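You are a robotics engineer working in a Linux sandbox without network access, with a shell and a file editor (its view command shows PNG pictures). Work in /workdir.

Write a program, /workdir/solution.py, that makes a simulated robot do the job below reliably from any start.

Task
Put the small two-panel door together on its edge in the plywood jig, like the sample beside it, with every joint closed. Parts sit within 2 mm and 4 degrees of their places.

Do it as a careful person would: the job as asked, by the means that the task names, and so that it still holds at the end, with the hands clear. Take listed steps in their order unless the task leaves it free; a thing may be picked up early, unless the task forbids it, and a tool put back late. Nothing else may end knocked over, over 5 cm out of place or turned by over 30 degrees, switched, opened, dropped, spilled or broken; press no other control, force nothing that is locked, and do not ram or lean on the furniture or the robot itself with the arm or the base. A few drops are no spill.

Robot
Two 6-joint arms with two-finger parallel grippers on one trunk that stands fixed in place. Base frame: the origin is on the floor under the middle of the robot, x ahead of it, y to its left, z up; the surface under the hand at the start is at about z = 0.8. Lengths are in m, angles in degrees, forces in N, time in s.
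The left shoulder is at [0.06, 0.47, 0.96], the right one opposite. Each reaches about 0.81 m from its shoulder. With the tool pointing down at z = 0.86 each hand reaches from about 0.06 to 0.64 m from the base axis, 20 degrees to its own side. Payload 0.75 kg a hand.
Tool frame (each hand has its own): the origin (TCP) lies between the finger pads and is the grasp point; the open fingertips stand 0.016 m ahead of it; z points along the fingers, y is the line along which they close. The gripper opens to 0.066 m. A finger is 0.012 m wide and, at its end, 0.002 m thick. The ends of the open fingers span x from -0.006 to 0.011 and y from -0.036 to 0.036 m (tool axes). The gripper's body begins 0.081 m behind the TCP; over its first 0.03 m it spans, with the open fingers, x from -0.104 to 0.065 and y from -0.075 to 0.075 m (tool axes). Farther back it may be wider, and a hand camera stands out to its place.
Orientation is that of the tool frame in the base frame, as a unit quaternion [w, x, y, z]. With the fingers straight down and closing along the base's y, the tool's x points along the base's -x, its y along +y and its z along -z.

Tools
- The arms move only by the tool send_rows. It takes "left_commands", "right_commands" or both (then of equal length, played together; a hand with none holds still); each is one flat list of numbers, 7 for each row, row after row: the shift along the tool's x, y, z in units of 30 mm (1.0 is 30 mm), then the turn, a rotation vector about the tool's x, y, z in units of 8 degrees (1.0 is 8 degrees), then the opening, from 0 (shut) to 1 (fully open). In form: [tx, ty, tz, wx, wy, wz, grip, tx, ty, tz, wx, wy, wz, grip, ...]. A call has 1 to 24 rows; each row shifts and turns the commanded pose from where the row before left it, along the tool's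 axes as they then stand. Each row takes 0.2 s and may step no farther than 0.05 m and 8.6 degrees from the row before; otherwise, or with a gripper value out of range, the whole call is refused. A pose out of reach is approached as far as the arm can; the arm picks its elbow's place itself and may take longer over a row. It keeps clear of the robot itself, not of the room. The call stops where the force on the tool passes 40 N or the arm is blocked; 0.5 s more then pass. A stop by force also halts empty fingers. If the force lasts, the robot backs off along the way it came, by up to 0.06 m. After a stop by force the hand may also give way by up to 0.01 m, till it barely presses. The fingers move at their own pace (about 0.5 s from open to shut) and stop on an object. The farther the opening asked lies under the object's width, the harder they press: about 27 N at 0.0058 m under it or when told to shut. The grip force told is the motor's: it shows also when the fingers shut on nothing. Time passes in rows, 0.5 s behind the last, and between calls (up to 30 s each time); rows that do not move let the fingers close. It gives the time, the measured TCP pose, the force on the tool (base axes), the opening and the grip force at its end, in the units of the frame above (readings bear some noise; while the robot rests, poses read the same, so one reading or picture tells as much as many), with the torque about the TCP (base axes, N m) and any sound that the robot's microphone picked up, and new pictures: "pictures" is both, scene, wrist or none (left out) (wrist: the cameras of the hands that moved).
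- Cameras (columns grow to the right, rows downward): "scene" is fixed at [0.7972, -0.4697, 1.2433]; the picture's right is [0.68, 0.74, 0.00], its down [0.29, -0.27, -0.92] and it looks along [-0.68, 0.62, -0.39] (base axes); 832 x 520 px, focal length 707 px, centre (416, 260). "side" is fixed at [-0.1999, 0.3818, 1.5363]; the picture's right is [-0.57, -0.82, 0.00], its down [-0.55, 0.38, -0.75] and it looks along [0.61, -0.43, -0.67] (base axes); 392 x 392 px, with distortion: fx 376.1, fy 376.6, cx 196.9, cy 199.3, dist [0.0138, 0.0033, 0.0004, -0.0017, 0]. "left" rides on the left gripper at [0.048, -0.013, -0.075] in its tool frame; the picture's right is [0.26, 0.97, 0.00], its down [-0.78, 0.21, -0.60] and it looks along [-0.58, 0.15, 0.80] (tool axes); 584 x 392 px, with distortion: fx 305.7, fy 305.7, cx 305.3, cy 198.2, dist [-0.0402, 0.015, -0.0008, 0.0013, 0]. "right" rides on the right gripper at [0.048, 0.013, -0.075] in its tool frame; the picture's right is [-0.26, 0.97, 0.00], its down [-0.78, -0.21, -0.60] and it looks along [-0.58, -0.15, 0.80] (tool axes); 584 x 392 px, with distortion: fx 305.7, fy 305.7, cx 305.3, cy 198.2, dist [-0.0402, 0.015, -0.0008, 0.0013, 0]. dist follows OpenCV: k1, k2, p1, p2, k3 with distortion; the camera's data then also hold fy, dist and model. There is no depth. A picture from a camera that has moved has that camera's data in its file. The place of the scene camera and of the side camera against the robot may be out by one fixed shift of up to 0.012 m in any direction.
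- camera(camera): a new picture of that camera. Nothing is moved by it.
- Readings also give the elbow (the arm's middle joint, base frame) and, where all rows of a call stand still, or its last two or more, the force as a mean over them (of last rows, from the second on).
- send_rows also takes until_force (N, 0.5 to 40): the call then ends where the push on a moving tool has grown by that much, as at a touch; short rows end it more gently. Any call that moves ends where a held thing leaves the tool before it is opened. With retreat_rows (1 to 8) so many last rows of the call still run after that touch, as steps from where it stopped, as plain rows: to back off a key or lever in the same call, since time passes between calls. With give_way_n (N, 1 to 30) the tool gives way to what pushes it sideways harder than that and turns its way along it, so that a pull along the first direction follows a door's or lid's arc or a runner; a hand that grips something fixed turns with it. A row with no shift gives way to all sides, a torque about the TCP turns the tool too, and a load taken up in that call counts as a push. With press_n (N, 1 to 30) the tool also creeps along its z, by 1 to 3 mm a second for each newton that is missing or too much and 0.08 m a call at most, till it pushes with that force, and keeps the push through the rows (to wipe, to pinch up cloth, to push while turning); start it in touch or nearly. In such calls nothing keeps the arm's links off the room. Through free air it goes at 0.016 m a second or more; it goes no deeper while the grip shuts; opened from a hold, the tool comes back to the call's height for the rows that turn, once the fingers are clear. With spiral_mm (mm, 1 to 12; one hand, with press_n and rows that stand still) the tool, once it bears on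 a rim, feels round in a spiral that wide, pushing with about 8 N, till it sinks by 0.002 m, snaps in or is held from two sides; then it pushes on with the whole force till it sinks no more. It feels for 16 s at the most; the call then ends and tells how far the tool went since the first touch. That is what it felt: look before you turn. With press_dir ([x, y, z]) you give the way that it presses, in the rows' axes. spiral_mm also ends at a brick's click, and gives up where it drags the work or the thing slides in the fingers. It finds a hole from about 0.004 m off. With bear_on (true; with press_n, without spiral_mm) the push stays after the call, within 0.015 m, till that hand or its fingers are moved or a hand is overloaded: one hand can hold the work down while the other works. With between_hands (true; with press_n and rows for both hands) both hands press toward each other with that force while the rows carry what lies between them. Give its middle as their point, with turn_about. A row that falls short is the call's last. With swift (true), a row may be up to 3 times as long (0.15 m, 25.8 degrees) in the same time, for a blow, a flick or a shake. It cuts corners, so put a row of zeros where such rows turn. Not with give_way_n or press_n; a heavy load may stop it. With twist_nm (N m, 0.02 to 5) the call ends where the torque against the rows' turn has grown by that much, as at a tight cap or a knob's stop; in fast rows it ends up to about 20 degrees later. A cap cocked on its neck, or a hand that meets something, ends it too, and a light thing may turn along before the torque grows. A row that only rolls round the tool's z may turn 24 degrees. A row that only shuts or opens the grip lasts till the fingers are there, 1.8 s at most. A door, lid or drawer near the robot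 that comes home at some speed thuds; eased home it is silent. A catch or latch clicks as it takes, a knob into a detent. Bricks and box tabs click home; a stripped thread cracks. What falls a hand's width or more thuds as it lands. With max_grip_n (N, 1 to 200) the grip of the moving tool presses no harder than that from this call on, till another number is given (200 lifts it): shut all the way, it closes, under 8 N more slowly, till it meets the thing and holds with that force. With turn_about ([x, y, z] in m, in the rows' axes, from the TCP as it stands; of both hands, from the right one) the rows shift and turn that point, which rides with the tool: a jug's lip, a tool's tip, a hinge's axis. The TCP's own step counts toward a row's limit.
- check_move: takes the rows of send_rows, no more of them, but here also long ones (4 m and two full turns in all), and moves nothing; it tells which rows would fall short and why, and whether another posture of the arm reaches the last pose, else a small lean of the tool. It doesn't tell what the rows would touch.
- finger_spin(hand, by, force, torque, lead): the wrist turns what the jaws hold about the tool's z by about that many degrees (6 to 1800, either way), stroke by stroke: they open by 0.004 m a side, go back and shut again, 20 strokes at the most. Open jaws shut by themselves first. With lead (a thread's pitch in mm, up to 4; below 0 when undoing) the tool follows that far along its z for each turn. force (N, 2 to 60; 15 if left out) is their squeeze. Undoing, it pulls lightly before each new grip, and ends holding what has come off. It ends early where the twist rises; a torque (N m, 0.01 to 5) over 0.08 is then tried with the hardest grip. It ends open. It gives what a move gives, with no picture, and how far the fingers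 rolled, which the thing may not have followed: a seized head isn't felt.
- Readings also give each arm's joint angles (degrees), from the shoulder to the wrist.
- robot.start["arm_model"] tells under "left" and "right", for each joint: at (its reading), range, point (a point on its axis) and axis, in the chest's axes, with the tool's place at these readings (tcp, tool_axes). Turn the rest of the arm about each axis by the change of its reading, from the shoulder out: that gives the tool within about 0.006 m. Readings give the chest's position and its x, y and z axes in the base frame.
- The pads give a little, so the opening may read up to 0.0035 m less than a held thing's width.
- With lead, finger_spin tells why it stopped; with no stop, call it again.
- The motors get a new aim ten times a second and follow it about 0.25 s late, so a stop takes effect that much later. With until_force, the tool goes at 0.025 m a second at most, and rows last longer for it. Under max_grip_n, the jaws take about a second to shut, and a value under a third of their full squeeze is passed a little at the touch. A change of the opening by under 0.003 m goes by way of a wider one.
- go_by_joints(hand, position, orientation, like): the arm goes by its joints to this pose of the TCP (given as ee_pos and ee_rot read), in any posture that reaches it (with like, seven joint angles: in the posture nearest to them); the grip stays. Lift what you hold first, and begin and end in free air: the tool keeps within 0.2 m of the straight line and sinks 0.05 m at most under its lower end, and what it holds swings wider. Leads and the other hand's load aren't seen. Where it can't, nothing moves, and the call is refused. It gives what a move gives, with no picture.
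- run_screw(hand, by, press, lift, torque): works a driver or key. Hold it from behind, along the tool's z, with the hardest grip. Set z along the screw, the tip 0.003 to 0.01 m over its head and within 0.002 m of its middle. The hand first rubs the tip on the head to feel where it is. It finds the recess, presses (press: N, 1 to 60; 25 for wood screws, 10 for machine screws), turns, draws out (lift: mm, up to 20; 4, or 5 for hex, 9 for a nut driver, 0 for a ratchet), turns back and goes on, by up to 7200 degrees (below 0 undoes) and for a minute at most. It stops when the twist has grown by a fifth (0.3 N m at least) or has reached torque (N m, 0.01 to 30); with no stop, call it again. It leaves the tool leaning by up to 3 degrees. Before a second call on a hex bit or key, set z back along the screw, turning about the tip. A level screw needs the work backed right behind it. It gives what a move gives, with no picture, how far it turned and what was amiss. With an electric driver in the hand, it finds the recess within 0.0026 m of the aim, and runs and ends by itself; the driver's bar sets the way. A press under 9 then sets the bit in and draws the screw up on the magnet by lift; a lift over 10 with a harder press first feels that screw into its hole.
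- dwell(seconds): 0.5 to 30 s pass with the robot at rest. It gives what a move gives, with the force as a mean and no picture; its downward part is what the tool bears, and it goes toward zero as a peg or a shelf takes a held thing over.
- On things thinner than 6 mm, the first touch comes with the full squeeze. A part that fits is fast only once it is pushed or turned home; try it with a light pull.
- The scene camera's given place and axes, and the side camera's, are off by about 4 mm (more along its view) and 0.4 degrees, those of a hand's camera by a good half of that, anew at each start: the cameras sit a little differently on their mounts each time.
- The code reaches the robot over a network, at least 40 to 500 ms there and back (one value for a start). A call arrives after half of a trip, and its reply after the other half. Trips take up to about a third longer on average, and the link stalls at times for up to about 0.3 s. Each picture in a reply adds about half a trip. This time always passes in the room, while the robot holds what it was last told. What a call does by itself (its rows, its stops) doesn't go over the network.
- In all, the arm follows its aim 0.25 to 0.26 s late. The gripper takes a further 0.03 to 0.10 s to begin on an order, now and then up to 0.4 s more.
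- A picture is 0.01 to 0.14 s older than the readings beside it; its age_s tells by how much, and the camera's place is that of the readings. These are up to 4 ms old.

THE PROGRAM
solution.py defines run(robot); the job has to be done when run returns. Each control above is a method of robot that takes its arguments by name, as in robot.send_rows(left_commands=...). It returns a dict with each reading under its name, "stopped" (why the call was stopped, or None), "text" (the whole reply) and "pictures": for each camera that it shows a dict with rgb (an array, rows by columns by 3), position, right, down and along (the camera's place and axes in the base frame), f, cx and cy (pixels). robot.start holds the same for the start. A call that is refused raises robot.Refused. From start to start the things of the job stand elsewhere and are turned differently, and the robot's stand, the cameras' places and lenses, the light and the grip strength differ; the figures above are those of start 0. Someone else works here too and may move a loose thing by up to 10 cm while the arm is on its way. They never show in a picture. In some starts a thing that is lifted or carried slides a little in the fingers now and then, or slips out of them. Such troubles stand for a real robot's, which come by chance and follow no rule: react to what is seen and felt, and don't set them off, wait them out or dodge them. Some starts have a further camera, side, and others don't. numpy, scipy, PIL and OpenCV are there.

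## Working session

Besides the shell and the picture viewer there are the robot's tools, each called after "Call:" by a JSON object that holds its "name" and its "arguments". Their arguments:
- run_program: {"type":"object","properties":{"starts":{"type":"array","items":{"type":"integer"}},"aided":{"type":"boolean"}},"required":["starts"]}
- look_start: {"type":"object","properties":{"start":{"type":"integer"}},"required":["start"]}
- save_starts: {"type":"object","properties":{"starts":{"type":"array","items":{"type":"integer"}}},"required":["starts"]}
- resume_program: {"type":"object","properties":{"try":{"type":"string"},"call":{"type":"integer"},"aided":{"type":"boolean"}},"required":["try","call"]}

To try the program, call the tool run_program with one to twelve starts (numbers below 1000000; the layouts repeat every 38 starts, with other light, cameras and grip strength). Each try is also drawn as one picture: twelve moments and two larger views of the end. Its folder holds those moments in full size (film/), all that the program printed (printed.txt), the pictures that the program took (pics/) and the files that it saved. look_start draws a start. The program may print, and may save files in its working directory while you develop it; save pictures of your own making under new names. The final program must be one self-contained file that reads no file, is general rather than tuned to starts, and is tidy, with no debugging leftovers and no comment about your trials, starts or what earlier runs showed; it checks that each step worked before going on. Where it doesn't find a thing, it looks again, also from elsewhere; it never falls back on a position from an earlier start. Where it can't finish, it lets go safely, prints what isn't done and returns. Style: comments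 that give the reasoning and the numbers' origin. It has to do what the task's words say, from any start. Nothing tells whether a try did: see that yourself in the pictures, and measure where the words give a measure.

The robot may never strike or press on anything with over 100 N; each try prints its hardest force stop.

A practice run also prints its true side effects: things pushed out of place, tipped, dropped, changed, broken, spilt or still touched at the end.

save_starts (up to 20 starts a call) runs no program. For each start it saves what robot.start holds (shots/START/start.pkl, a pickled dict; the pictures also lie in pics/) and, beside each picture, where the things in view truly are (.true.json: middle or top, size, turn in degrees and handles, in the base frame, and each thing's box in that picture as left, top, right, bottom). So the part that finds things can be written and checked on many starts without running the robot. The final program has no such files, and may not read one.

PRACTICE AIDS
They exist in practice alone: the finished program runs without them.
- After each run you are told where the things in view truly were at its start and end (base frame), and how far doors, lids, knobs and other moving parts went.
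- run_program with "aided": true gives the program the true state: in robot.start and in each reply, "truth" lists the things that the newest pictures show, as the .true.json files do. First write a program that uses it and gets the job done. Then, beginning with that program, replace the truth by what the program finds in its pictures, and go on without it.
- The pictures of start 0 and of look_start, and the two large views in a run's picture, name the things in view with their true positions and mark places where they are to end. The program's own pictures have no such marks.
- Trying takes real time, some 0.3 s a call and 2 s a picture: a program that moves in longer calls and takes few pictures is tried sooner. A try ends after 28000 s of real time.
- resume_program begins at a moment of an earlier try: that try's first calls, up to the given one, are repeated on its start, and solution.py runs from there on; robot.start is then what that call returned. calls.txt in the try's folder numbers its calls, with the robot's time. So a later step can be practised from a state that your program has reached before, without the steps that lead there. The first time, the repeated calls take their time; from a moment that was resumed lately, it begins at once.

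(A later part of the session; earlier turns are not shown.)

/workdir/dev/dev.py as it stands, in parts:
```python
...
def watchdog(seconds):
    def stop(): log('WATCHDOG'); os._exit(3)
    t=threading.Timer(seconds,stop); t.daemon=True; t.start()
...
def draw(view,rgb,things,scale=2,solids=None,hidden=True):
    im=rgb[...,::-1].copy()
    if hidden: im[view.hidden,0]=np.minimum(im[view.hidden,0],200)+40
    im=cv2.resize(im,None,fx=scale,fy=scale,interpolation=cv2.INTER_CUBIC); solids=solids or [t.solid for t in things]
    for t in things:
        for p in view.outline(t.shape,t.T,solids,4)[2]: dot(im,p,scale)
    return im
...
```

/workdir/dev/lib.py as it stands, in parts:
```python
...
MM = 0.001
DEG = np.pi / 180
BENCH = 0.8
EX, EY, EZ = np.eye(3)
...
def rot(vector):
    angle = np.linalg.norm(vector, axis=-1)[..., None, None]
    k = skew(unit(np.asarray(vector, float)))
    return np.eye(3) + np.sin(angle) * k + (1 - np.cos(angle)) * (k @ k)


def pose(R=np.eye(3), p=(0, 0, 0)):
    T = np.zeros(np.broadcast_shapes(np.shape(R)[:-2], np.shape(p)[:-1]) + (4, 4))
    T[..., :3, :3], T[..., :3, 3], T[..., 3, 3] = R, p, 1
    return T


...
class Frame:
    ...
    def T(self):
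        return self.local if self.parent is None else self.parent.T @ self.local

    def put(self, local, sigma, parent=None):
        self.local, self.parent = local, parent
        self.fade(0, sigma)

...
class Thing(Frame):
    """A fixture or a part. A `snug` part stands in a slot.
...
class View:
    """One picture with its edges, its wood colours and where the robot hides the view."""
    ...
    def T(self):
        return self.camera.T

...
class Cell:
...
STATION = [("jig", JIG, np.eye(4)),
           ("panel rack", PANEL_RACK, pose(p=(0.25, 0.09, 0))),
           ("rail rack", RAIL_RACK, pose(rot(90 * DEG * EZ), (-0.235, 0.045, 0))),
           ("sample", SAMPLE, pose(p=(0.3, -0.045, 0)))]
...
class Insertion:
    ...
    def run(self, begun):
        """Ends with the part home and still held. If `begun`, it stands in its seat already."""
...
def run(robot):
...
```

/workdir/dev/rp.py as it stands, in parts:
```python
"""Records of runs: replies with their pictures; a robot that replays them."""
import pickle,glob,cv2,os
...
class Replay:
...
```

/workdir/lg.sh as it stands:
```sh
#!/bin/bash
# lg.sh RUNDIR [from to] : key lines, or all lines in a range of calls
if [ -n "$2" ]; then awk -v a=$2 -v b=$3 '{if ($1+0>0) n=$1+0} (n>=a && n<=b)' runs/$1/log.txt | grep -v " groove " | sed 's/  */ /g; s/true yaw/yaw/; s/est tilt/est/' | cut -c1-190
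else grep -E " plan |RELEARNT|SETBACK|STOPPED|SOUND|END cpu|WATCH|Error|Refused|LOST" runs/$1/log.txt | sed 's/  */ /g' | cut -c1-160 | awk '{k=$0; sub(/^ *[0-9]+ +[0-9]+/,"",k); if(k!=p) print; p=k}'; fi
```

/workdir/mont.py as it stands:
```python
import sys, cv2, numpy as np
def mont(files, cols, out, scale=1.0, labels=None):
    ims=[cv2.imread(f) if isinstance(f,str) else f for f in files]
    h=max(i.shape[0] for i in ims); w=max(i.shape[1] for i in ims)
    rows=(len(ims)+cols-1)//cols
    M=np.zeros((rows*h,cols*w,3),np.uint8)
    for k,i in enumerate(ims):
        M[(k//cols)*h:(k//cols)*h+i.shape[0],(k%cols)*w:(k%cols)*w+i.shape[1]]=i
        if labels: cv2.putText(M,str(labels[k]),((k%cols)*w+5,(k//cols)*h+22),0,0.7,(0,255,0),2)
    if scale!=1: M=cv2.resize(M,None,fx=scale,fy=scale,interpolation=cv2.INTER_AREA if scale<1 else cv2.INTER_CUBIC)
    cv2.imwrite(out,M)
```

Call:
{"name": "run_program", "arguments": {"starts": [212,214,215,216,217,219,220,222,224,225,226,227]}}

```text
start 212: the program ran to its end; ended at 514 s after 186 calls; force stops 0; side effects: none; picture: runs/029_start212/film.png
truly, at the start (base frame, m): door stile middle [0.368, -0.106, 0.817], turned -92.0 degrees; end rail middle [0.433, -0.217, 0.837], turned -165.0 degrees; end rail middle [0.445, -0.414, 0.809], turned -75.0 degrees; cross rail middle [0.515, -0.231, 0.809], turned 176.0 degrees; raised panel middle [0.332, 0.17, 0.861], turned -90.0 degrees; raised panel middle [0.388, 0.17, 0.861], turned -90.0 degrees; door stile middle [0.3, -0.074, 0.817], turned -88.0 degrees; sample door middle [0.495, 0.22, 0.897], turned -90.0 degrees
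truly, at the end (base frame, m): door stile middle [0.45, -0.08, 0.829], turned -90.0 degrees; end rail middle [0.45, 0.033, 0.897], turned -90.0 degrees; end rail middle [0.45, -0.192, 0.897], turned 90.0 degrees; cross rail middle [0.45, -0.08, 0.897], turned -90.0 degrees; raised panel middle [0.45, -0.136, 0.896], turned -90.0 degrees; raised panel middle [0.45, -0.024, 0.896], turned -90.0 degrees; door stile middle [0.45, -0.08, 0.964], turned 90.0 degrees; sample door middle [0.495, 0.22, 0.897], turned -90.0 degrees
The door is together.

start 214: the program ran to its end; ended at 631 s after 208 calls; force stops 0; side effects: none; picture: runs/029_start214/film.png
truly, at the start (base frame, m): door stile middle [0.341, -0.018, 0.817], turned -94.0 degrees; end rail middle [0.466, -0.251, 0.809], turned -170.0 degrees; end rail middle [0.424, -0.334, 0.809], turned 95.0 degrees; cross rail middle [0.263, -0.35, 0.809], turned 21.0 degrees; raised panel middle [0.282, 0.22, 0.861], turned -90.0 degrees; raised panel middle [0.338, 0.22, 0.861], turned -90.0 degrees; door stile middle [0.239, -0.019, 0.817], turned -91.0 degrees; sample door middle [0.445, 0.27, 0.897], turned -90.0 degrees
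truly, at the end (base frame, m): door stile middle [0.4, -0.03, 0.829], turned -90.0 degrees; end rail middle [0.401, -0.142, 0.897], turned 90.0 degrees; end rail middle [0.4, 0.083, 0.897], turned -90.0 degrees; cross rail middle [0.4, -0.029, 0.897], turned 90.0 degrees; raised panel middle [0.4, 0.027, 0.896], turned -90.0 degrees; raised panel middle [0.4, -0.085, 0.896], turned 90.0 degrees; door stile middle [0.401, -0.029, 0.964], turned 90.0 degrees; sample door middle [0.445, 0.27, 0.897], turned -90.0 degrees; dyed maple slat middle [0.559, -0.545, 0.828], turned -90.0 degrees
Setback: the rail is not where it was.
The door is together.

start 215: the program ran to its end; ended at 603 s after 208 calls; force stops 0; side effects: none; picture: runs/029_start215/film.png
truly, at the start (base frame, m): door stile middle [0.33, -0.057, 0.817], turned -79.0 degrees; end rail middle [0.415, -0.412, 0.809], turned 119.0 degrees; end rail middle [0.423, -0.487, 0.809], turned 115.0 degrees; cross rail middle [0.501, -0.33, 0.836], turned -85.0 degrees; raised panel middle [0.282, 0.17, 0.861], turned -90.0 degrees; raised panel middle [0.338, 0.17, 0.861], turned -90.0 degrees; door stile middle [0.243, -0.072, 0.817], turned -95.0 degrees; sample door middle [0.445, 0.22, 0.897], turned -90.0 degrees; paper-wrapped board middle [0.702, 0.012, 0.815], turned -90.0 degrees; small pigeonhole drawer middle [0.74, -0.201, 0.857], turned -1.0 degrees; dyed maple slat middle [0.56, -0.595, 0.828], turned -89.0 degrees; small pigeonhole drawer middle [0.75, 0.04, 0.857], turned -178.0 degrees
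truly, at the end (base frame, m): door stile middle [0.4, -0.081, 0.829], turned 90.0 degrees; end rail middle [0.401, -0.193, 0.897], turned 90.0 degrees; end rail middle [0.401, 0.032, 0.897], turned -90.0 degrees; cross rail middle [0.401, -0.081, 0.897], turned -90.0 degrees; raised panel middle [0.401, -0.137, 0.896], turned -90.0 degrees; raised panel middle [0.401, -0.025, 0.896], turned 90.0 degrees; door stile middle [0.401, -0.08, 0.964], turned 90.0 degrees; sample door middle [0.445, 0.22, 0.897], turned -90.0 degrees; dyed maple slat middle [0.56, -0.595, 0.828], turned -90.0 degrees
Setback: the rail is not where it was.
The door is together.

start 216: the program ran to its end; ended at 579 s after 206 calls; force stops 0; side effects: none; picture: runs/029_start216/film.png
truly, at the start (base frame, m): door stile middle [0.469, -0.128, 0.817], turned 91.0 degrees; end rail middle [0.31, -0.205, 0.809], turned 94.0 degrees; end rail middle [0.309, -0.373, 0.809], turned -83.0 degrees; cross rail middle [0.402, -0.426, 0.809], turned -32.0 degrees; raised panel middle [0.282, 0.22, 0.861], turned -90.0 degrees; raised panel middle [0.338, 0.22, 0.861], turned -90.0 degrees; door stile middle [0.337, 0.01, 0.817], turned -92.0 degrees; sample door middle [0.445, 0.27, 0.897], turned -90.0 degrees; paper-wrapped board middle [0.702, 0.062, 0.815], turned -90.0 degrees; small pigeonhole drawer middle [0.75, 0.09, 0.857], turned -178.0 degrees
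truly, at the end (base frame, m): door stile middle [0.4, -0.029, 0.829], turned 90.0 degrees; end rail middle [0.401, -0.142, 0.897], turned 90.0 degrees; end rail middle [0.4, 0.083, 0.897], turned -90.0 degrees; cross rail middle [0.4, -0.029, 0.897], turned -90.0 degrees; raised panel middle [0.4, 0.026, 0.896], turned -90.0 degrees; raised panel middle [0.4, -0.085, 0.896], turned 90.0 degrees; door stile middle [0.4, -0.029, 0.964], turned -90.0 degrees; sample door middle [0.445, 0.27, 0.897], turned -90.0 degrees; dyed maple slat middle [0.56, -0.545, 0.828], turned -89.0 degrees
The door is together.

start 217: the program ran to its end; ended at 773 s after 233 calls; force stops 0; side effects: none; picture: runs/029_start217/film.png
truly, at the start (base frame, m): door stile middle [0.318, -0.071, 0.817], turned -96.0 degrees; end rail middle [0.513, -0.298, 0.84], turned -94.0 degrees; end rail middle [0.291, -0.255, 0.809], turned -77.0 degrees; cross rail middle [0.41, -0.416, 0.809], turned -140.0 degrees; raised panel middle [0.282, 0.17, 0.861], turned -90.0 degrees; raised panel middle [0.338, 0.17, 0.861], turned -90.0 degrees; door stile middle [0.254, -0.068, 0.817], turned -83.0 degrees; sample door middle [0.445, 0.22, 0.897], turned -90.0 degrees
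truly, at the end (base frame, m): door stile middle [0.4, -0.081, 0.829], turned 90.0 degrees; end rail middle [0.4, -0.193, 0.897], turned 90.0 degrees; end rail middle [0.401, 0.032, 0.897], turned -90.0 degrees; cross rail middle [0.401, -0.081, 0.897], turned -90.0 degrees; raised panel middle [0.4, -0.136, 0.896], turned -90.0 degrees; raised panel middle [0.401, -0.024, 0.896], turned 90.0 degrees; door stile middle [0.401, -0.08, 0.964], turned -90.0 degrees; sample door middle [0.445, 0.22, 0.897], turned -90.0 degrees; dyed maple slat middle [0.56, -0.595, 0.828], turned -89.0 degrees
Setback: the right arm was stopped (stopped in row 9 (right hand): the held thing left the tool; the commanded pose is now the measured one).
Setback: the right arm was stopped (stopped in row 8 (right hand): the held thing left the tool; the commanded pose is now the measured one).
The door is together.

start 219: the program ran to its end; ended at 613 s after 197 calls; force stops 0; side effects: none; picture: runs/029_start219/film.png
truly, at the start (base frame, m): door stile middle [0.431, -0.024, 0.817], turned -88.0 degrees; end rail middle [0.419, -0.176, 0.809], turned -127.0 degrees; end rail middle [0.454, -0.382, 0.809], turned 164.0 degrees; cross rail middle [0.348, -0.217, 0.809], turned 95.0 degrees; raised panel middle [0.382, 0.22, 0.861], turned -90.0 degrees; raised panel middle [0.438, 0.22, 0.861], turned -90.0 degrees; door stile middle [0.356, -0.035, 0.817], turned -94.0 degrees; sample door middle [0.545, 0.27, 0.897], turned -90.0 degrees
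truly, at the end (base frame, m): door stile middle [0.5, -0.03, 0.829], turned -90.0 degrees; end rail middle [0.501, 0.083, 0.897], turned -90.0 degrees; end rail middle [0.501, -0.142, 0.897], turned 90.0 degrees; cross rail middle [0.501, -0.029, 0.897], turned -90.0 degrees; raised panel middle [0.501, 0.027, 0.896], turned 90.0 degrees; raised panel middle [0.501, -0.085, 0.896], turned -90.0 degrees; door stile middle [0.501, -0.029, 0.964], turned -90.0 degrees; sample door middle [0.545, 0.27, 0.897], turned -90.0 degrees
The door is together.

start 220: the program ran to its end; ended at 506 s after 181 calls; force stops 0; side effects: none; picture: runs/029_start220/film.png
truly, at the start (base frame, m): door stile middle [0.316, 0.014, 0.817], turned -87.0 degrees; end rail middle [0.316, -0.286, 0.809], turned 69.0 degrees; end rail middle [0.382, -0.19, 0.836], turned -10.0 degrees; cross rail middle [0.255, -0.106, 0.809], turned -177.0 degrees; raised panel middle [0.282, 0.27, 0.861], turned -90.0 degrees; raised panel middle [0.338, 0.27, 0.861], turned -90.0 degrees; door stile middle [0.234, 0.06, 0.817], turned -94.0 degrees; sample door middle [0.445, 0.32, 0.897], turned -90.0 degrees; small pigeonhole drawer middle [0.74, -0.101, 0.857], turned -1.0 degrees
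truly, at the end (base frame, m): door stile middle [0.4, 0.019, 0.829], turned -90.0 degrees; end rail middle [0.4, 0.132, 0.897], turned -90.0 degrees; end rail middle [0.401, -0.093, 0.897], turned 90.0 degrees; cross rail middle [0.4, 0.019, 0.897], turned 90.0 degrees; raised panel middle [0.4, 0.076, 0.896], turned 90.0 degrees; raised panel middle [0.4, -0.037, 0.896], turned 90.0 degrees; door stile middle [0.4, 0.019, 0.964], turned 90.0 degrees; sample door middle [0.445, 0.32, 0.897], turned -90.0 degrees; dyed maple slat middle [0.56, -0.495, 0.828], turned -89.0 degrees; new maple spindle middle [0.37, -0.805, 0.851], turned -90.0 degrees
The door is together.

start 222: the program ran to its end; ended at 502 s after 178 calls; force stops 0; side effects: none; picture: runs/029_start222/film.png
truly, at the start (base frame, m): door stile middle [0.388, -0.114, 0.817], turned -85.0 degrees; end rail middle [0.287, -0.227, 0.809], turned 53.0 degrees; end rail middle [0.508, -0.166, 0.809], turned 2.0 degrees; cross rail middle [0.499, -0.383, 0.809], turned -89.0 degrees; raised panel middle [0.332, 0.17, 0.861], turned -90.0 degrees; raised panel middle [0.388, 0.17, 0.861], turned -90.0 degrees; door stile middle [0.316, -0.109, 0.817], turned -77.0 degrees; sample door middle [0.495, 0.22, 0.897], turned -90.0 degrees
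truly, at the end (base frame, m): door stile middle [0.45, -0.08, 0.829], turned -90.0 degrees; end rail middle [0.45, 0.032, 0.897], turned -90.0 degrees; end rail middle [0.45, -0.193, 0.897], turned 90.0 degrees; cross rail middle [0.45, -0.08, 0.897], turned -90.0 degrees; raised panel middle [0.45, -0.136, 0.896], turned -90.0 degrees; raised panel middle [0.45, -0.024, 0.896], turned -90.0 degrees; door stile middle [0.45, -0.08, 0.964], turned 90.0 degrees; sample door middle [0.495, 0.22, 0.897], turned -90.0 degrees
Setback: the stile is not where it was.
The door is together.

start 224: the program ran to its end; ended at 617 s after 206 calls; force stops 0; side effects: none; picture: runs/029_start224/film.png
truly, at the start (base frame, m): door stile middle [0.333, -0.029, 0.817], turned -94.0 degrees; end rail middle [0.362, -0.206, 0.809], turned -89.0 degrees; end rail middle [0.301, -0.324, 0.809], turned -96.0 degrees; cross rail middle [0.432, -0.334, 0.809], turned -74.0 degrees; raised panel middle [0.282, 0.22, 0.861], turned -90.0 degrees; raised panel middle [0.338, 0.22, 0.861], turned -90.0 degrees; door stile middle [0.234, -0.091, 0.817], turned -89.0 degrees; sample door middle [0.445, 0.27, 0.897], turned -90.0 degrees
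truly, at the end (base frame, m): door stile middle [0.4, -0.031, 0.829], turned -90.0 degrees; end rail middle [0.4, -0.143, 0.897], turned 90.0 degrees; end rail middle [0.401, 0.082, 0.897], turned -90.0 degrees; cross rail middle [0.4, -0.031, 0.897], turned 90.0 degrees; raised panel middle [0.401, 0.025, 0.896], turned -90.0 degrees; raised panel middle [0.4, -0.087, 0.896], turned 90.0 degrees; door stile middle [0.4, -0.031, 0.964], turned 90.0 degrees; sample door middle [0.445, 0.27, 0.897], turned -90.0 degrees; dyed maple slat middle [0.559, -0.545, 0.828], turned -90.0 degrees
Setback: the right arm was stopped (stopped in row 8 (right hand): the held thing left the tool; the commanded pose is now the measured one).
The door is together.

start 225: the program ran to its end; ended at 789 s after 239 calls; force stops 0; side effects: none; picture: runs/029_start225/film.png
truly, at the start (base frame, m): door stile middle [0.344, 0.032, 0.817], turned -94.0 degrees; end rail middle [0.421, -0.167, 0.824], turned 111.0 degrees; end rail middle [0.325, -0.153, 0.809], turned 94.0 degrees; cross rail middle [0.272, -0.321, 0.809], turned -25.0 degrees; raised panel middle [0.282, 0.27, 0.861], turned -90.0 degrees; raised panel middle [0.338, 0.27, 0.861], turned -90.0 degrees; door stile middle [0.267, 0.009, 0.817], turned -105.0 degrees; sample door middle [0.445, 0.32, 0.897], turned -90.0 degrees; paper-wrapped board middle [0.702, 0.112, 0.815], turned -90.0 degrees; small pigeonhole drawer middle [0.75, 0.14, 0.857], turned -178.0 degrees
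truly, at the end (base frame, m): door stile middle [0.4, 0.02, 0.829], turned -90.0 degrees; end rail middle [0.4, -0.092, 0.897], turned 90.0 degrees; end rail middle [0.4, 0.133, 0.897], turned -90.0 degrees; cross rail middle [0.4, 0.021, 0.897], turned -90.0 degrees; raised panel middle [0.4, 0.077, 0.896], turned -90.0 degrees; raised panel middle [0.4, -0.035, 0.896], turned 90.0 degrees; door stile middle [0.4, 0.021, 0.964], turned -90.0 degrees; sample door middle [0.445, 0.32, 0.897], turned -90.0 degrees; dyed maple slat middle [0.559, -0.495, 0.828], turned -90.0 degrees; new maple spindle middle [0.37, -0.805, 0.851], turned -90.0 degrees
Setback: the right arm was stopped (stopped in row 9 (right hand): the held thing left the tool; the commanded pose is now the measured one).
Setback: the right arm was stopped (stopped in row 9 (right hand): the held thing left the tool; the commanded pose is now the measured one).
Setback: the right arm was stopped (stopped in row 8 (right hand): the held thing left the tool; the commanded pose is now the measured one).
The door is together.

start 226: the program ran to its end; ended at 944 s after 302 calls; force stops 0; side effects: none; picture: runs/029_start226/film.png
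truly, at the start (base frame, m): door stile middle [0.424, 0.005, 0.817], turned -81.0 degrees; end rail middle [0.432, -0.344, 0.809], turned 106.0 degrees; end rail middle [0.448, -0.212, 0.825], turned -149.0 degrees; cross rail middle [0.508, -0.169, 0.837], turned -13.0 degrees; raised panel middle [0.382, 0.22, 0.861], turned -90.0 degrees; raised panel middle [0.438, 0.22, 0.861], turned -90.0 degrees; door stile middle [0.345, -0.079, 0.817], turned -94.0 degrees; sample door middle [0.545, 0.27, 0.897], turned -90.0 degrees
truly, at the end (base frame, m): door stile middle [0.5, -0.029, 0.964], turned -90.0 degrees; end rail middle [0.5, 0.083, 0.897], turned -90.0 degrees; end rail middle [0.5, -0.142, 0.897], turned 90.0 degrees; cross rail middle [0.5, -0.03, 0.897], turned -90.0 degrees; raised panel middle [0.5, 0.027, 0.896], turned 90.0 degrees; raised panel middle [0.5, -0.086, 0.896], turned 90.0 degrees; door stile middle [0.5, -0.03, 0.829], turned -90.0 degrees; sample door middle [0.545, 0.27, 0.897], turned -90.0 degrees
Setback: no top stile is to be found.
The door is together.

start 227: the program ran to its end; ended at 511 s after 180 calls; force stops 0; side effects: none; picture: runs/029_start227/film.png
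truly, at the start (base frame, m): door stile middle [0.437, -0.139, 0.817], turned -82.0 degrees; end rail middle [0.448, -0.452, 0.809], turned -117.0 degrees; end rail middle [0.479, -0.327, 0.83], turned -148.0 degrees; cross rail middle [0.35, -0.377, 0.869], turned 37.0 degrees; raised panel middle [0.382, 0.12, 0.861], turned -90.0 degrees; raised panel middle [0.438, 0.12, 0.861], turned -90.0 degrees; door stile middle [0.361, -0.111, 0.817], turned -102.0 degrees; sample door middle [0.545, 0.17, 0.897], turned -90.0 degrees
truly, at the end (base frame, m): door stile middle [0.5, -0.129, 0.829], turned 90.0 degrees; end rail middle [0.5, -0.242, 0.897], turned 90.0 degrees; end rail middle [0.5, -0.017, 0.897], turned -90.0 degrees; cross rail middle [0.5, -0.13, 0.897], turned 90.0 degrees; raised panel middle [0.501, -0.185, 0.896], turned -90.0 degrees; raised panel middle [0.5, -0.073, 0.896], turned 90.0 degrees; door stile middle [0.5, -0.129, 0.964], turned -90.0 degrees
The door is together.
```

```bash
cd /workdir; for s in 226 225 217 224 219 216; do echo "== $s"; ./lg.sh 029_start$s | grep -v "0.00/0.00/0.00"; done; grep -E "candidate|stock" runs/029_start226/log.txt | sed 's/  */ /g' | cut -c1-170
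```

```text
== 226
 20 81 RELEARNT left 0.60 100 0.90 
 31 123 plan bottom stile stile#33 9.02 left [rail#35] [] 
 41 160 plan bottom stile stile#33 4.97 left [] [] 
 80 257 plan cross rail rail#35 1.53 right [] [] 
 99 315 plan right rail rail#37 1.71 right [] [] 
118 366 plan left rail rail#36 3.83 right [] [] 
143 437 plan left panel panel#39 3.81 left [] [] 
166 500 plan right panel panel#38 4.53 left [] [] 
215 630 SETBACK no top stile is to be found 
232 696 plan drag stile#34 left [-21.8 -12.78 0. ] [ 0.32 -0.1 -0.94] [-9.93 -6.6 33.74] 
258 806 plan top stile stile#34 5.54 left [] [] 
302 943 END cpu 110.39 
== 225
 15 59 plan bottom stile stile#34 1.14 right [] [stile#34] 
 21 81 STOPPED stopped in row 9 (right hand): the held thing left the tool; the commanded pose is now the measured one t: 81.3 | left_ee_pos: [0.3001, 0.5117, 1
 21 81 SETBACK the right arm was stopped (stopped in row 9 (right hand): the held thing left the tool; the commanded pose is now the measured one) 
 38 146 plan bottom stile stile#34 1.28 right [] [stile#34] 
 55 190 plan cross rail rail#35 1.38 right [] [] 
 73 245 plan right rail rail#36 4.39 right [] [] 
 79 269 STOPPED stopped in row 9 (right hand): the held thing left the tool; the commanded pose is now the measured one t: 269.2 | left_ee_pos: [0.2993, 0.5113,
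 79 269 SETBACK the right arm was stopped (stopped in row 9 (right hand): the held thing left the tool; the commanded pose is now the measured one) 
 93 328 plan right rail rail#37 6.27 right [rail#36] [] 
 99 355 STOPPED stopped in row 8 (right hand): the held thing left the tool; the commanded pose is now the measured one t: 355.2 | left_ee_pos: [0.2995, 0.5109,
 99 355 SETBACK the right arm was stopped (stopped in row 8 (right hand): the held thing left the tool; the commanded pose is now the measured one) 
113 413 track rail#37 0.68/0.68/0.68 LOST col 1.00 at [-171.24 76.02 9.17] rv [89.73 3.86 4.6 ]
113 413 plan right rail rail#36 3.24 right [] [] 
133 476 plan left rail rail#37 5.65 right [] [] 
162 562 plan left panel panel#39 0.46 left [] [] 
188 631 plan right panel panel#38 3.02 left [] [] 
215 712 plan top stile stile#33 0.29 left [] [] 
239 788 END cpu 83.03 
== 217
 16 64 plan bottom stile stile#33 0.58 right [] [stile#33] 
 36 126 plan right rail rail#36 1.23 right [] [] 
 45 159 STOPPED stopped in row 9 (right hand): the held thing left the tool; the commanded pose is now the measured one t: 159.4 | left_ee_pos: [0.2993, 0.5121,
 45 159 SETBACK the right arm was stopped (stopped in row 9 (right hand): the held thing left the tool; the commanded pose is now the measured one) 
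 61 224 plan cross rail rail#36 0.95 right [] [] 
 82 293 plan cross rail rail#37 1.41 right [] [] 
 98 340 plan left rail rail#35 4.12 right [] [] 
104 362 STOPPED stopped in row 8 (right hand): the held thing left the tool; the commanded pose is now the measured one t: 362.3 | left_ee_pos: [0.2995, 0.5127,
104 362 SETBACK the right arm was stopped (stopped in row 8 (right hand): the held thing left the tool; the commanded pose is now the measured one) 
118 419 plan left rail rail#35 4.18 right [] [] 
154 531 plan right panel panel#39 1.22 right [] [] 
179 605 plan left panel panel#38 1.92 left [] [] 
204 678 plan top stile stile#34 0.14 right [] [] 
233 772 END cpu 73.74 
== 224
 16 63 plan bottom stile stile#33 0.57 right [] [stile#33] 
 34 107 plan right rail rail#37 2.45 right [] [] 
 60 180 plan left rail rail#35 3.31 right [] [] 
 67 204 STOPPED stopped in row 8 (right hand): the held thing left the tool; the commanded pose is now the measured one t: 204.5 | left_ee_pos: [0.2998, 0.5114,
 67 204 SETBACK the right arm was stopped (stopped in row 8 (right hand): the held thing left the tool; the commanded pose is now the measured one) 
 81 259 plan left rail rail#35 2.92 right [] [] 
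 99 316 plan right rail rail#36 4.20 right [] [] 
119 367 plan left panel panel#39 0.85 left [] [] 
144 433 plan right panel panel#38 3.78 left [] [] 
182 544 plan top stile stile#34 0.19 right [] [] 
206 617 END cpu 61.78 
== 219
 16 64 plan bottom stile stile#34 0.90 right [] [stile#34] 
 36 120 plan right rail rail#36 1.61 right [] [] 
 53 173 plan cross rail rail#35 1.51 right [] [] 
 85 273 plan cross rail rail#37 1.64 right [] [] 
110 342 plan left panel panel#39 3.18 left [] [] 
138 428 plan right panel panel#38 4.45 left [] [] 
173 535 plan top stile stile#33 0.79 right [] [] 
197 612 END cpu 50.86 
== 216
 16 63 plan bottom stile stile#34 4.59 right [stile#33] [stile#33] 
 27 96 plan bottom stile stile#34 0.57 right [] [] 
 45 138 plan cross rail rail#36 1.21 right [] [] 
 64 191 plan left rail rail#37 1.35 right [] [] 
 94 270 plan right rail rail#35 3.43 right [] [] 
115 323 plan left panel panel#39 0.90 left [] [] 
143 395 plan right panel panel#38 3.75 left [] [] 
182 506 plan top stile stile#33 0.28 right [] [] 
206 578 END cpu 59.02 
 19 66 candidate stile 0.70 0.85 [350.1 -82.28 816.79] -0.88 38.43697 False 
 19 66 candidate rail 0.73 0.96 [ 513.37 -172.46 836.8 ] 27.59 2.069762 False 
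 19 66 candidate rail 0.68 0.94 [ 454.15 -215.18 824.99] -0.01 1.917191 False 
 19 66 candidate rail 0.77 0.94 [ 435.45 -346.52 808.34] -1.17 20.64967 False 
 19 66 candidate stile 0.68 0.87 [350.7 -79.24 816.8 ] -0.84 38.432285 False 
 19 66 candidate rail 0.71 0.95 [ 454.01 -215.04 824.89] -0.11 1.8954712 False 
 19 66 candidate stile 0.69 0.87 [351.07 -81.29 816.9 ] -0.73 38.21108 False 
 19 66 candidate stile 0.58 0.79 [431.48 3.07 816.78] -1.16 15.745349 False 
 31 123 candidate stile 0.81 0.89 [351.7 -80.97 817.11] -0.59 38.145393 False 
 31 123 candidate stile 0.60 0.03 [352.78 -63.22 817.09] -0.90 -2.2371392 False 
 31 123 stock [panel#38 panel#39 rail#35 rail#36 rail#37 stile#33] [stile#34] [] 
232 696 candidate stile 0.98 0.91 [433.38 3.47 817.45] -0.09 15.499603 False 
232 696 stock [panel#38 panel#39 rail#35 rail#36 rail#37 stile#33 stile#34] [] [bottom stile cross rail right rail left rail left panel right panel] 
258 806 candidate stile 0.99 0.98 [407.95 -2.5 808.96] -0.32 29.571213 False 
258 806 stock [panel#38 panel#39 rail#35 rail#36 rail#37 stile#33 stile#34] [] [bottom stile cross rail right rail left rail left panel right panel] 
```

```bash
cd /workdir && ./lg.sh 029_start226 0 45 | cut -c1-150; grep -l RELEARNT runs/02[3-9]*/log.txt
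```

```text
 14 49 located right 0 100 0.83 
 19 66 track panel#38 0.56/0.57/0.57 col 0.88 at [251.86 62.42 60.96] rv [ 0.37 -0.15 0.26]
 19 66 track panel#39 0.75/0.76/0.76 col 0.96 at [251.68 118.59 61.24] rv [-0.13 -0.27 0.24]
 19 66 candidate stile 0.70 0.85 [350.1 -82.28 816.79] -0.88 38.43697 False 
 19 66 candidate rail 0.73 0.96 [ 513.37 -172.46 836.8 ] 27.59 2.069762 False 
 19 66 candidate rail 0.68 0.94 [ 454.15 -215.18 824.99] -0.01 1.917191 False 
 19 66 candidate rail 0.77 0.94 [ 435.45 -346.52 808.34] -1.17 20.64967 False 
 19 66 candidate stile 0.68 0.87 [350.7 -79.24 816.8 ] -0.84 38.432285 False 
 19 66 candidate rail 0.71 0.95 [ 454.01 -215.04 824.89] -0.11 1.8954712 False 
 19 66 candidate stile 0.69 0.87 [351.07 -81.29 816.9 ] -0.73 38.21108 False 
 19 66 candidate stile 0.58 0.79 [431.48 3.07 816.78] -1.16 15.745349 False 
 20 81 RELEARNT left 0.60 100 0.90 
 31 123 candidate stile 0.81 0.89 [351.7 -80.97 817.11] -0.59 38.145393 False 
 31 123 candidate stile 0.60 0.03 [352.78 -63.22 817.09] -0.90 -2.2371392 False 
 31 123 stock [panel#38 panel#39 rail#35 rail#36 rail#37 stile#33] [stile#34] [] 
 panel#38 PANEL [0. 0.] at [251.17 62.42 60.75] rv [ 0.76 0.03 -0.04]
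 panel#39 PANEL [0. 0.] at [251.08 118.7 61.41] rv [ 0.29 -0.13 0.05]
 rail#35 CROSS_RAIL? [5.1 0. ] at [-138.87 -7.46 37.01] rv [-75.25 -59.66 60.22]
 rail#36 END_RAIL? [ 0. -3.39] at [-313.88 68.47 8.51] rv [89.12 12.04 12.98]
 rail#37 END_RAIL? [ 8. -0.85] at [-182.37 51.63 25.03] rv [-34.63 -78.55 96.15]
 stile#33 STILE [ 0. -8.] at [-49.55 155.63 17.11] rv [-179.41 5.45 0.06]
 31 123 plan bottom stile stile#33 9.02 left [rail#35] [] 
 32 140 track rail#35 0.89 col 1.00 at [-137.98 -8.17 35.51] rv [-75.06 -58.58 60.74]
 34 144 grasp rail#35 right [-0.02 0.42 -0.32] [ 0.02 -0.02 -1. ] [[ 0. -3. -20.]] 34.00 
 36 148 track rail#35 0.88 col 1.00 at [-137.69 -8.7 79.98] rv [-75.23 -59.14 60.12]
 41 160 track rail#35 0.93 col 0.98 at [-400.4 -7.28 7.33] rv [-82.51 -40.99 41.77]
 41 160 plan bottom stile stile#33 4.97 left [] [] 
 44 174 track stile#33 0.92 col 0.80 at [-49.44 155.66 17.2 ] rv [-179.2 5.3 0.09]
runs/024_start1003/log.txt
runs/029_start226/log.txt
```

```bash
cd /workdir/dev && cat > loc.py <<'EOF'
"""loc.py RUN upto: the camera locations in a replay, with overlays"""
import os; os.environ['OPENBLAS_NUM_THREADS']='1'
from dev import *
import rp
watchdog(500)
RUN=sys.argv[1]; R=rp.Replay(RUN,int(sys.argv[2])); View.name=''; files=[]
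_v=Cell.view
def view(s,name,picture):
    v=_v(s,name,picture); v.rgb=picture['rgb']; v.name=name; return v
Cell.view=view
_m=Cell.match
def match(s,frame,pairs,least,fewest=20):
    o=_m(s,frame,pairs,least,fewest)
    if not isinstance(frame,Thing): print(R.n,pairs[0][0].name,'fewest',fewest,'share %.2f'%o,'offsets',[a.joints.offsets/DEG for a in s.arms if a.side==pairs[0][0].name],(s.fixtures[0].T[:3,3]*1000))
    return o
Cell.match=match
_l=Cell.locate
def locate(s,arm,view,least):
    _l(s,arm,view,least); f='/tmp/loc_%02d.jpg'%R.n; cv2.imwrite(f,draw(view,view.rgb,s.fixtures,2,hidden=False)); files.append(f)
Cell.locate=locate
try: lib.run(R)
except rp.End: pass
mont(files[:12],3,'/workdir/v/a.png',0.5)
EOF
python loc.py 029_start226 31
```

```text
0 scene fewest 20 share 0.25 offsets [] [ 340. -220.  800.]
3 scene fewest 20 share 0.28 offsets [] [ 480. -186.  800.]
4 left fewest 20 share 0.35 offsets [array([0., 0., 0., 0., 0., 0.])] [562. 244. 800.]
5 right fewest 20 share 0.78 offsets [array([-0.23, -0.07, -0.06,  1.12,  0.37,  0.39])] [541.57 -60.21 800.  ]
7 left fewest 20 share 0.22 offsets [array([-0.43, -0.19, -0.27,  0.78, -1.44,  0.93])] [539.26 -55.38 800.  ]
7 left fewest 100 share 0.18 offsets [array([-0.15,  0.73,  0.22,  0.15, -2.11,  1.17])] [540.51 -60.34 800.  ]
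7 left fewest 100 share 0.16 offsets [array([-0.5 ,  0.01, -0.23,  2.18, -2.2 ,  0.06])] [541.39 -53.29 800.  ]
7 left fewest 100 share 0.19 offsets [array([ 0.45,  0.77,  0.15,  0.74, -3.97,  0.12])] [542.51 -63.54 800.  ]
8 left fewest 20 share 0.15 offsets [array([-0.01, -0.48, -0.41, -2.73, -0.79,  0.91])] [542.68 -61.2  800.  ]
8 left fewest 100 share 0.16 offsets [array([-0.25,  0.31, -0.17, -1.98, -3.13,  0.48])] [536.27 -52.64 800.  ]
8 left fewest 100 share 0.14 offsets [array([-0.3 , -0.4 , -0.58, -0.71, -2.37,  0.17])] [535.61 -52.38 800.  ]
8 left fewest 100 share 0.17 offsets [array([-0.19,  0.38, -0.33, -0.75, -3.61,  2.55])] [534.21 -55.18 800.  ]
9 left fewest 20 share 0.20 offsets [array([ 0.11,  0.12, -0.06, -0.64,  0.88, -0.38])] [529.1  -51.83 800.  ]
9 left fewest 100 share 0.21 offsets [array([ 0.79, -1.62, -1.34,  0.73, -5.76,  0.7 ])] [531.17 -63.08 800.  ]
9 left fewest 100 share 0.21 offsets [array([-0.76, -1.13, -1.11,  6.17, -5.09,  3.21])] [535.8  -51.11 800.  ]
9 left fewest 100 share 0.31 offsets [array([-0.26, -0.5 , -0.75,  1.22, -3.05,  3.7 ])] [521.43 -50.02 800.  ]
10 left fewest 20 share 0.35 offsets [array([-0.16,  0.21, -0.08, -0.07, -2.37,  1.82])] [531.04 -55.2  800.  ]
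10 left fewest 100 share 0.37 offsets [array([-0.09,  0.16, -0.12, -0.39, -1.85,  1.75])] [529.62 -54.37 800.  ]
10 left fewest 100 share 0.34 offsets [array([-0.34, -0.3 , -0.51, -0.5 , -0.15,  2.02])] [529.54 -51.33 800.  ]
10 left fewest 100 share 0.33 offsets [array([-0.02,  0.68,  0.05, -0.53, -4.44,  0.52])] [537.41 -55.71 800.  ]
13 right fewest 20 share 0.85 offsets [array([-1.74, -0.3 , -0.09,  2.82,  0.43, -2.94])] [527.45 -53.3  800.  ]
13 right fewest 100 share 0.85 offsets [array([-1.74, -0.3 , -0.09,  2.82,  0.43, -2.94])] [527.45 -53.29 800.  ]
14 right fewest 20 share 0.82 offsets [array([-2.47, -0.29, -0.27,  2.72,  0.85, -4.91])] [526.01 -52.51 800.  ]
14 right fewest 100 share 0.83 offsets [array([-2.46, -0.29, -0.27,  2.72,  0.85, -4.9 ])] [525.98 -52.53 800.  ]
15 right fewest 20 share 0.88 offsets [array([-2.69, -0.15, -0.21,  2.92,  0.31, -5.37])] [527.14 -51.95 800.  ]
15 right fewest 100 share 0.88 offsets [array([-2.69, -0.15, -0.21,  2.92,  0.31, -5.37])] [527.14 -51.95 800.  ]
16 right fewest 20 share 0.83 offsets [array([-2.79, -0.05, -0.38,  2.87,  0.33, -5.42])] [527.81 -52.81 800.  ]
16 right fewest 100 share 0.83 offsets [array([-2.79, -0.05, -0.38,  2.87,  0.33, -5.42])] [527.81 -52.81 800.  ]
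17 right fewest 20 share 0.87 offsets [array([-2.79, -0.03, -0.39,  2.87,  0.34, -5.39])] [527.65 -52.7  800.  ]
17 right fewest 100 share 0.87 offsets [array([-2.79, -0.03, -0.39,  2.87,  0.34, -5.39])] [527.65 -52.7  800.  ]
20 left fewest 20 share 0.27 offsets [array([ 0.31,  0.98, -0.79, -0.28,  1.44,  0.47])] [507.71 -33.19 800.  ]
20 left fewest 100 share 0.29 offsets [array([ 0.3 ,  0.93, -0.79, -0.27,  1.47,  0.46])] [507.7  -33.19 800.  ]
20 left fewest 100 share 0.47 offsets [array([-0.23, -0.18, -0.78,  0.86,  0.96,  0.87])] [507.41 -33.2  800.  ]
20 left fewest 100 share 0.90 offsets [array([-0.32,  0.  , -0.76,  1.17,  1.18,  2.77])] [507.45 -33.18 800.  ]
21 left fewest 20 share 0.96 offsets [array([-0.92, -0.25, -0.64,  1.91,  0.34,  2.37])] [507.41 -33.16 800.  ]
22 left fewest 20 share 0.95 offsets [array([-0.92, -0.29, -0.33,  1.93,  0.08,  2.48])] [507.35 -33.2  800.  ]
23 left fewest 20 share 0.96 offsets [array([-0.93, -0.16, -0.34,  1.93,  0.04,  2.52])] [507.39 -33.17 800.  ]
26 right fewest 20 share 0.99 offsets [array([-1.15, -0.03, -0.5 ,  2.86,  0.39, -5.44])] [507.8  -33.33 800.  ]
27 right fewest 20 share 0.99 offsets [array([-1.15, -0.05, -0.48,  2.87,  0.37, -5.44])] [507.77 -33.31 800.  ]
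28 right fewest 20 share 0.93 offsets [array([-1.2 , -0.01, -0.54,  2.91,  0.41, -5.48])] [507.94 -33.35 800.  ]
29 right fewest 20 share 1.00 offsets [array([-1.18, -0.01, -0.57,  2.9 ,  0.43, -5.48])] [507.83 -33.31 800.  ]
```

View /workdir/v/a.png

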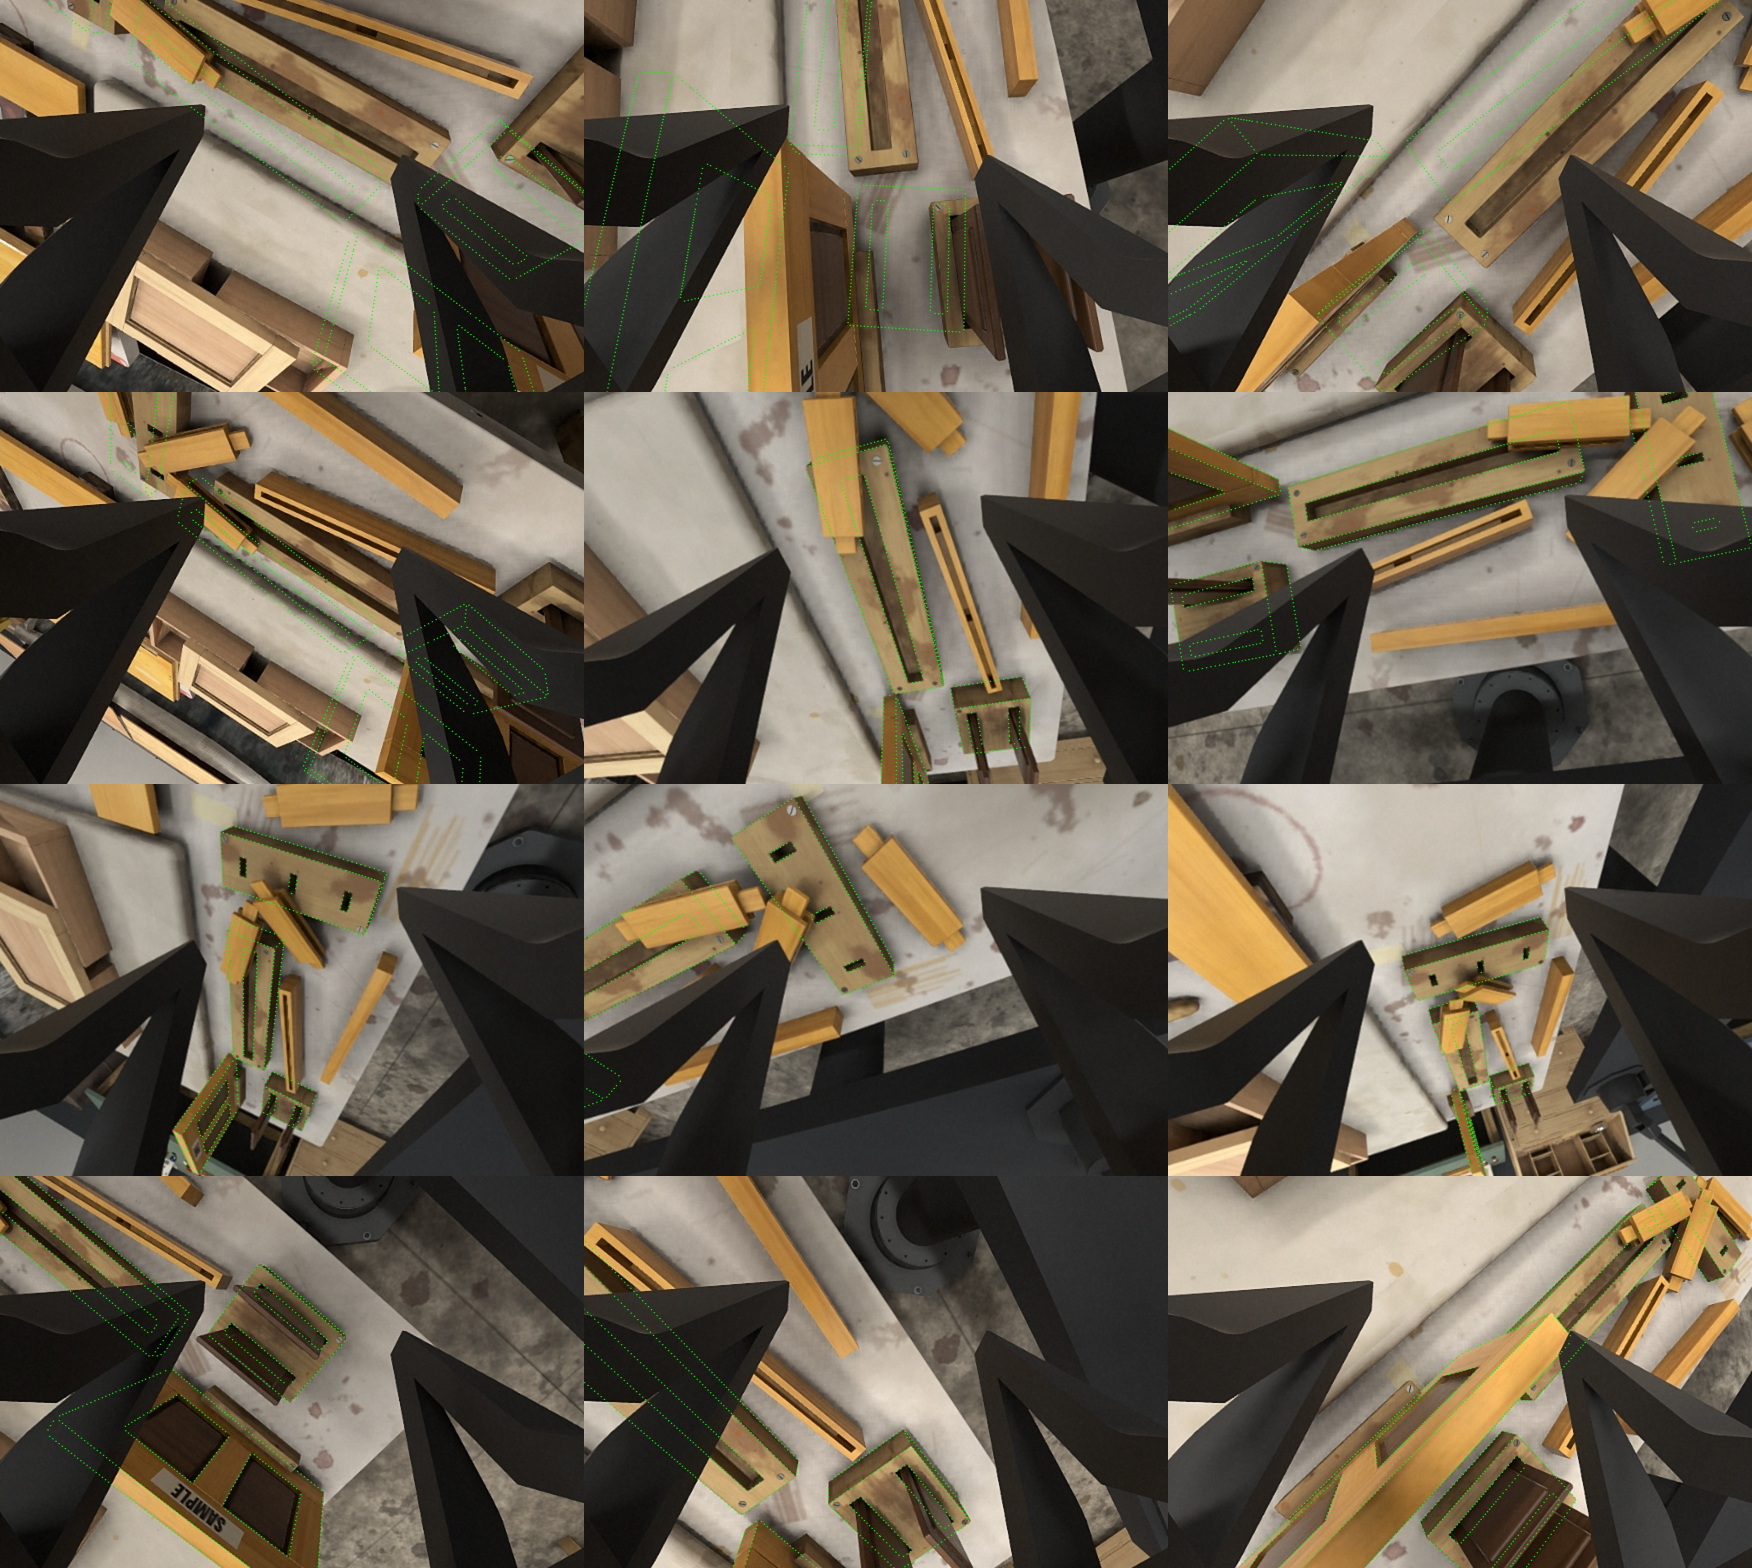

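```bash
cd /workdir/dev && cat > st.py <<'EOF'
import os; os.environ['OPENBLAS_NUM_THREADS']='1'
from dev import *
import rp
watchdog(500)
R=rp.Replay(sys.argv[1]); c=Cell(R)
flat = np.array([MM, MM, 0.2 * MM, 0, 0, 0.3 * DEG])
for name, shape, T in STATION:
    thing = Thing(c.belief, name, shape, T, flat); thing.parent = c.fixtures[0] if c.fixtures else None; c.fixtures.append(thing)
p=R.start['pictures']['scene']; v=c.view('scene',p); print(v.T[:3,3],p['f'])
c.fixtures[0].put(pose(rot(90*DEG*EZ),(float(sys.argv[2]),float(sys.argv[3]),BENCH)),np.array([0.015, 0.015, 0, 0, 0, 1.5 * DEG]))
a=draw(v,p['rgb'],c.fixtures,2); print(c.match(v.camera,[(v,t) for t in c.fixtures],0),c.fixtures[0].T[:3,3]); 
e=np.uint8(np.min(v.to_edge,0)==0)*255
cv2.imwrite('/workdir/v/a.png',np.r_[cv2.resize(a,None,fx=.7,fy=.7,interpolation=cv2.INTER_AREA),cv2.resize(np.dstack([e]*3),None,fx=1.4,fy=1.4)])
EOF
python st.py 029_start226 0.5 -0.03
```

```text
[0.52 0.74 1.19] 714.3
0.8003561921862102 [ 0.51 -0.03  0.8 ]
```

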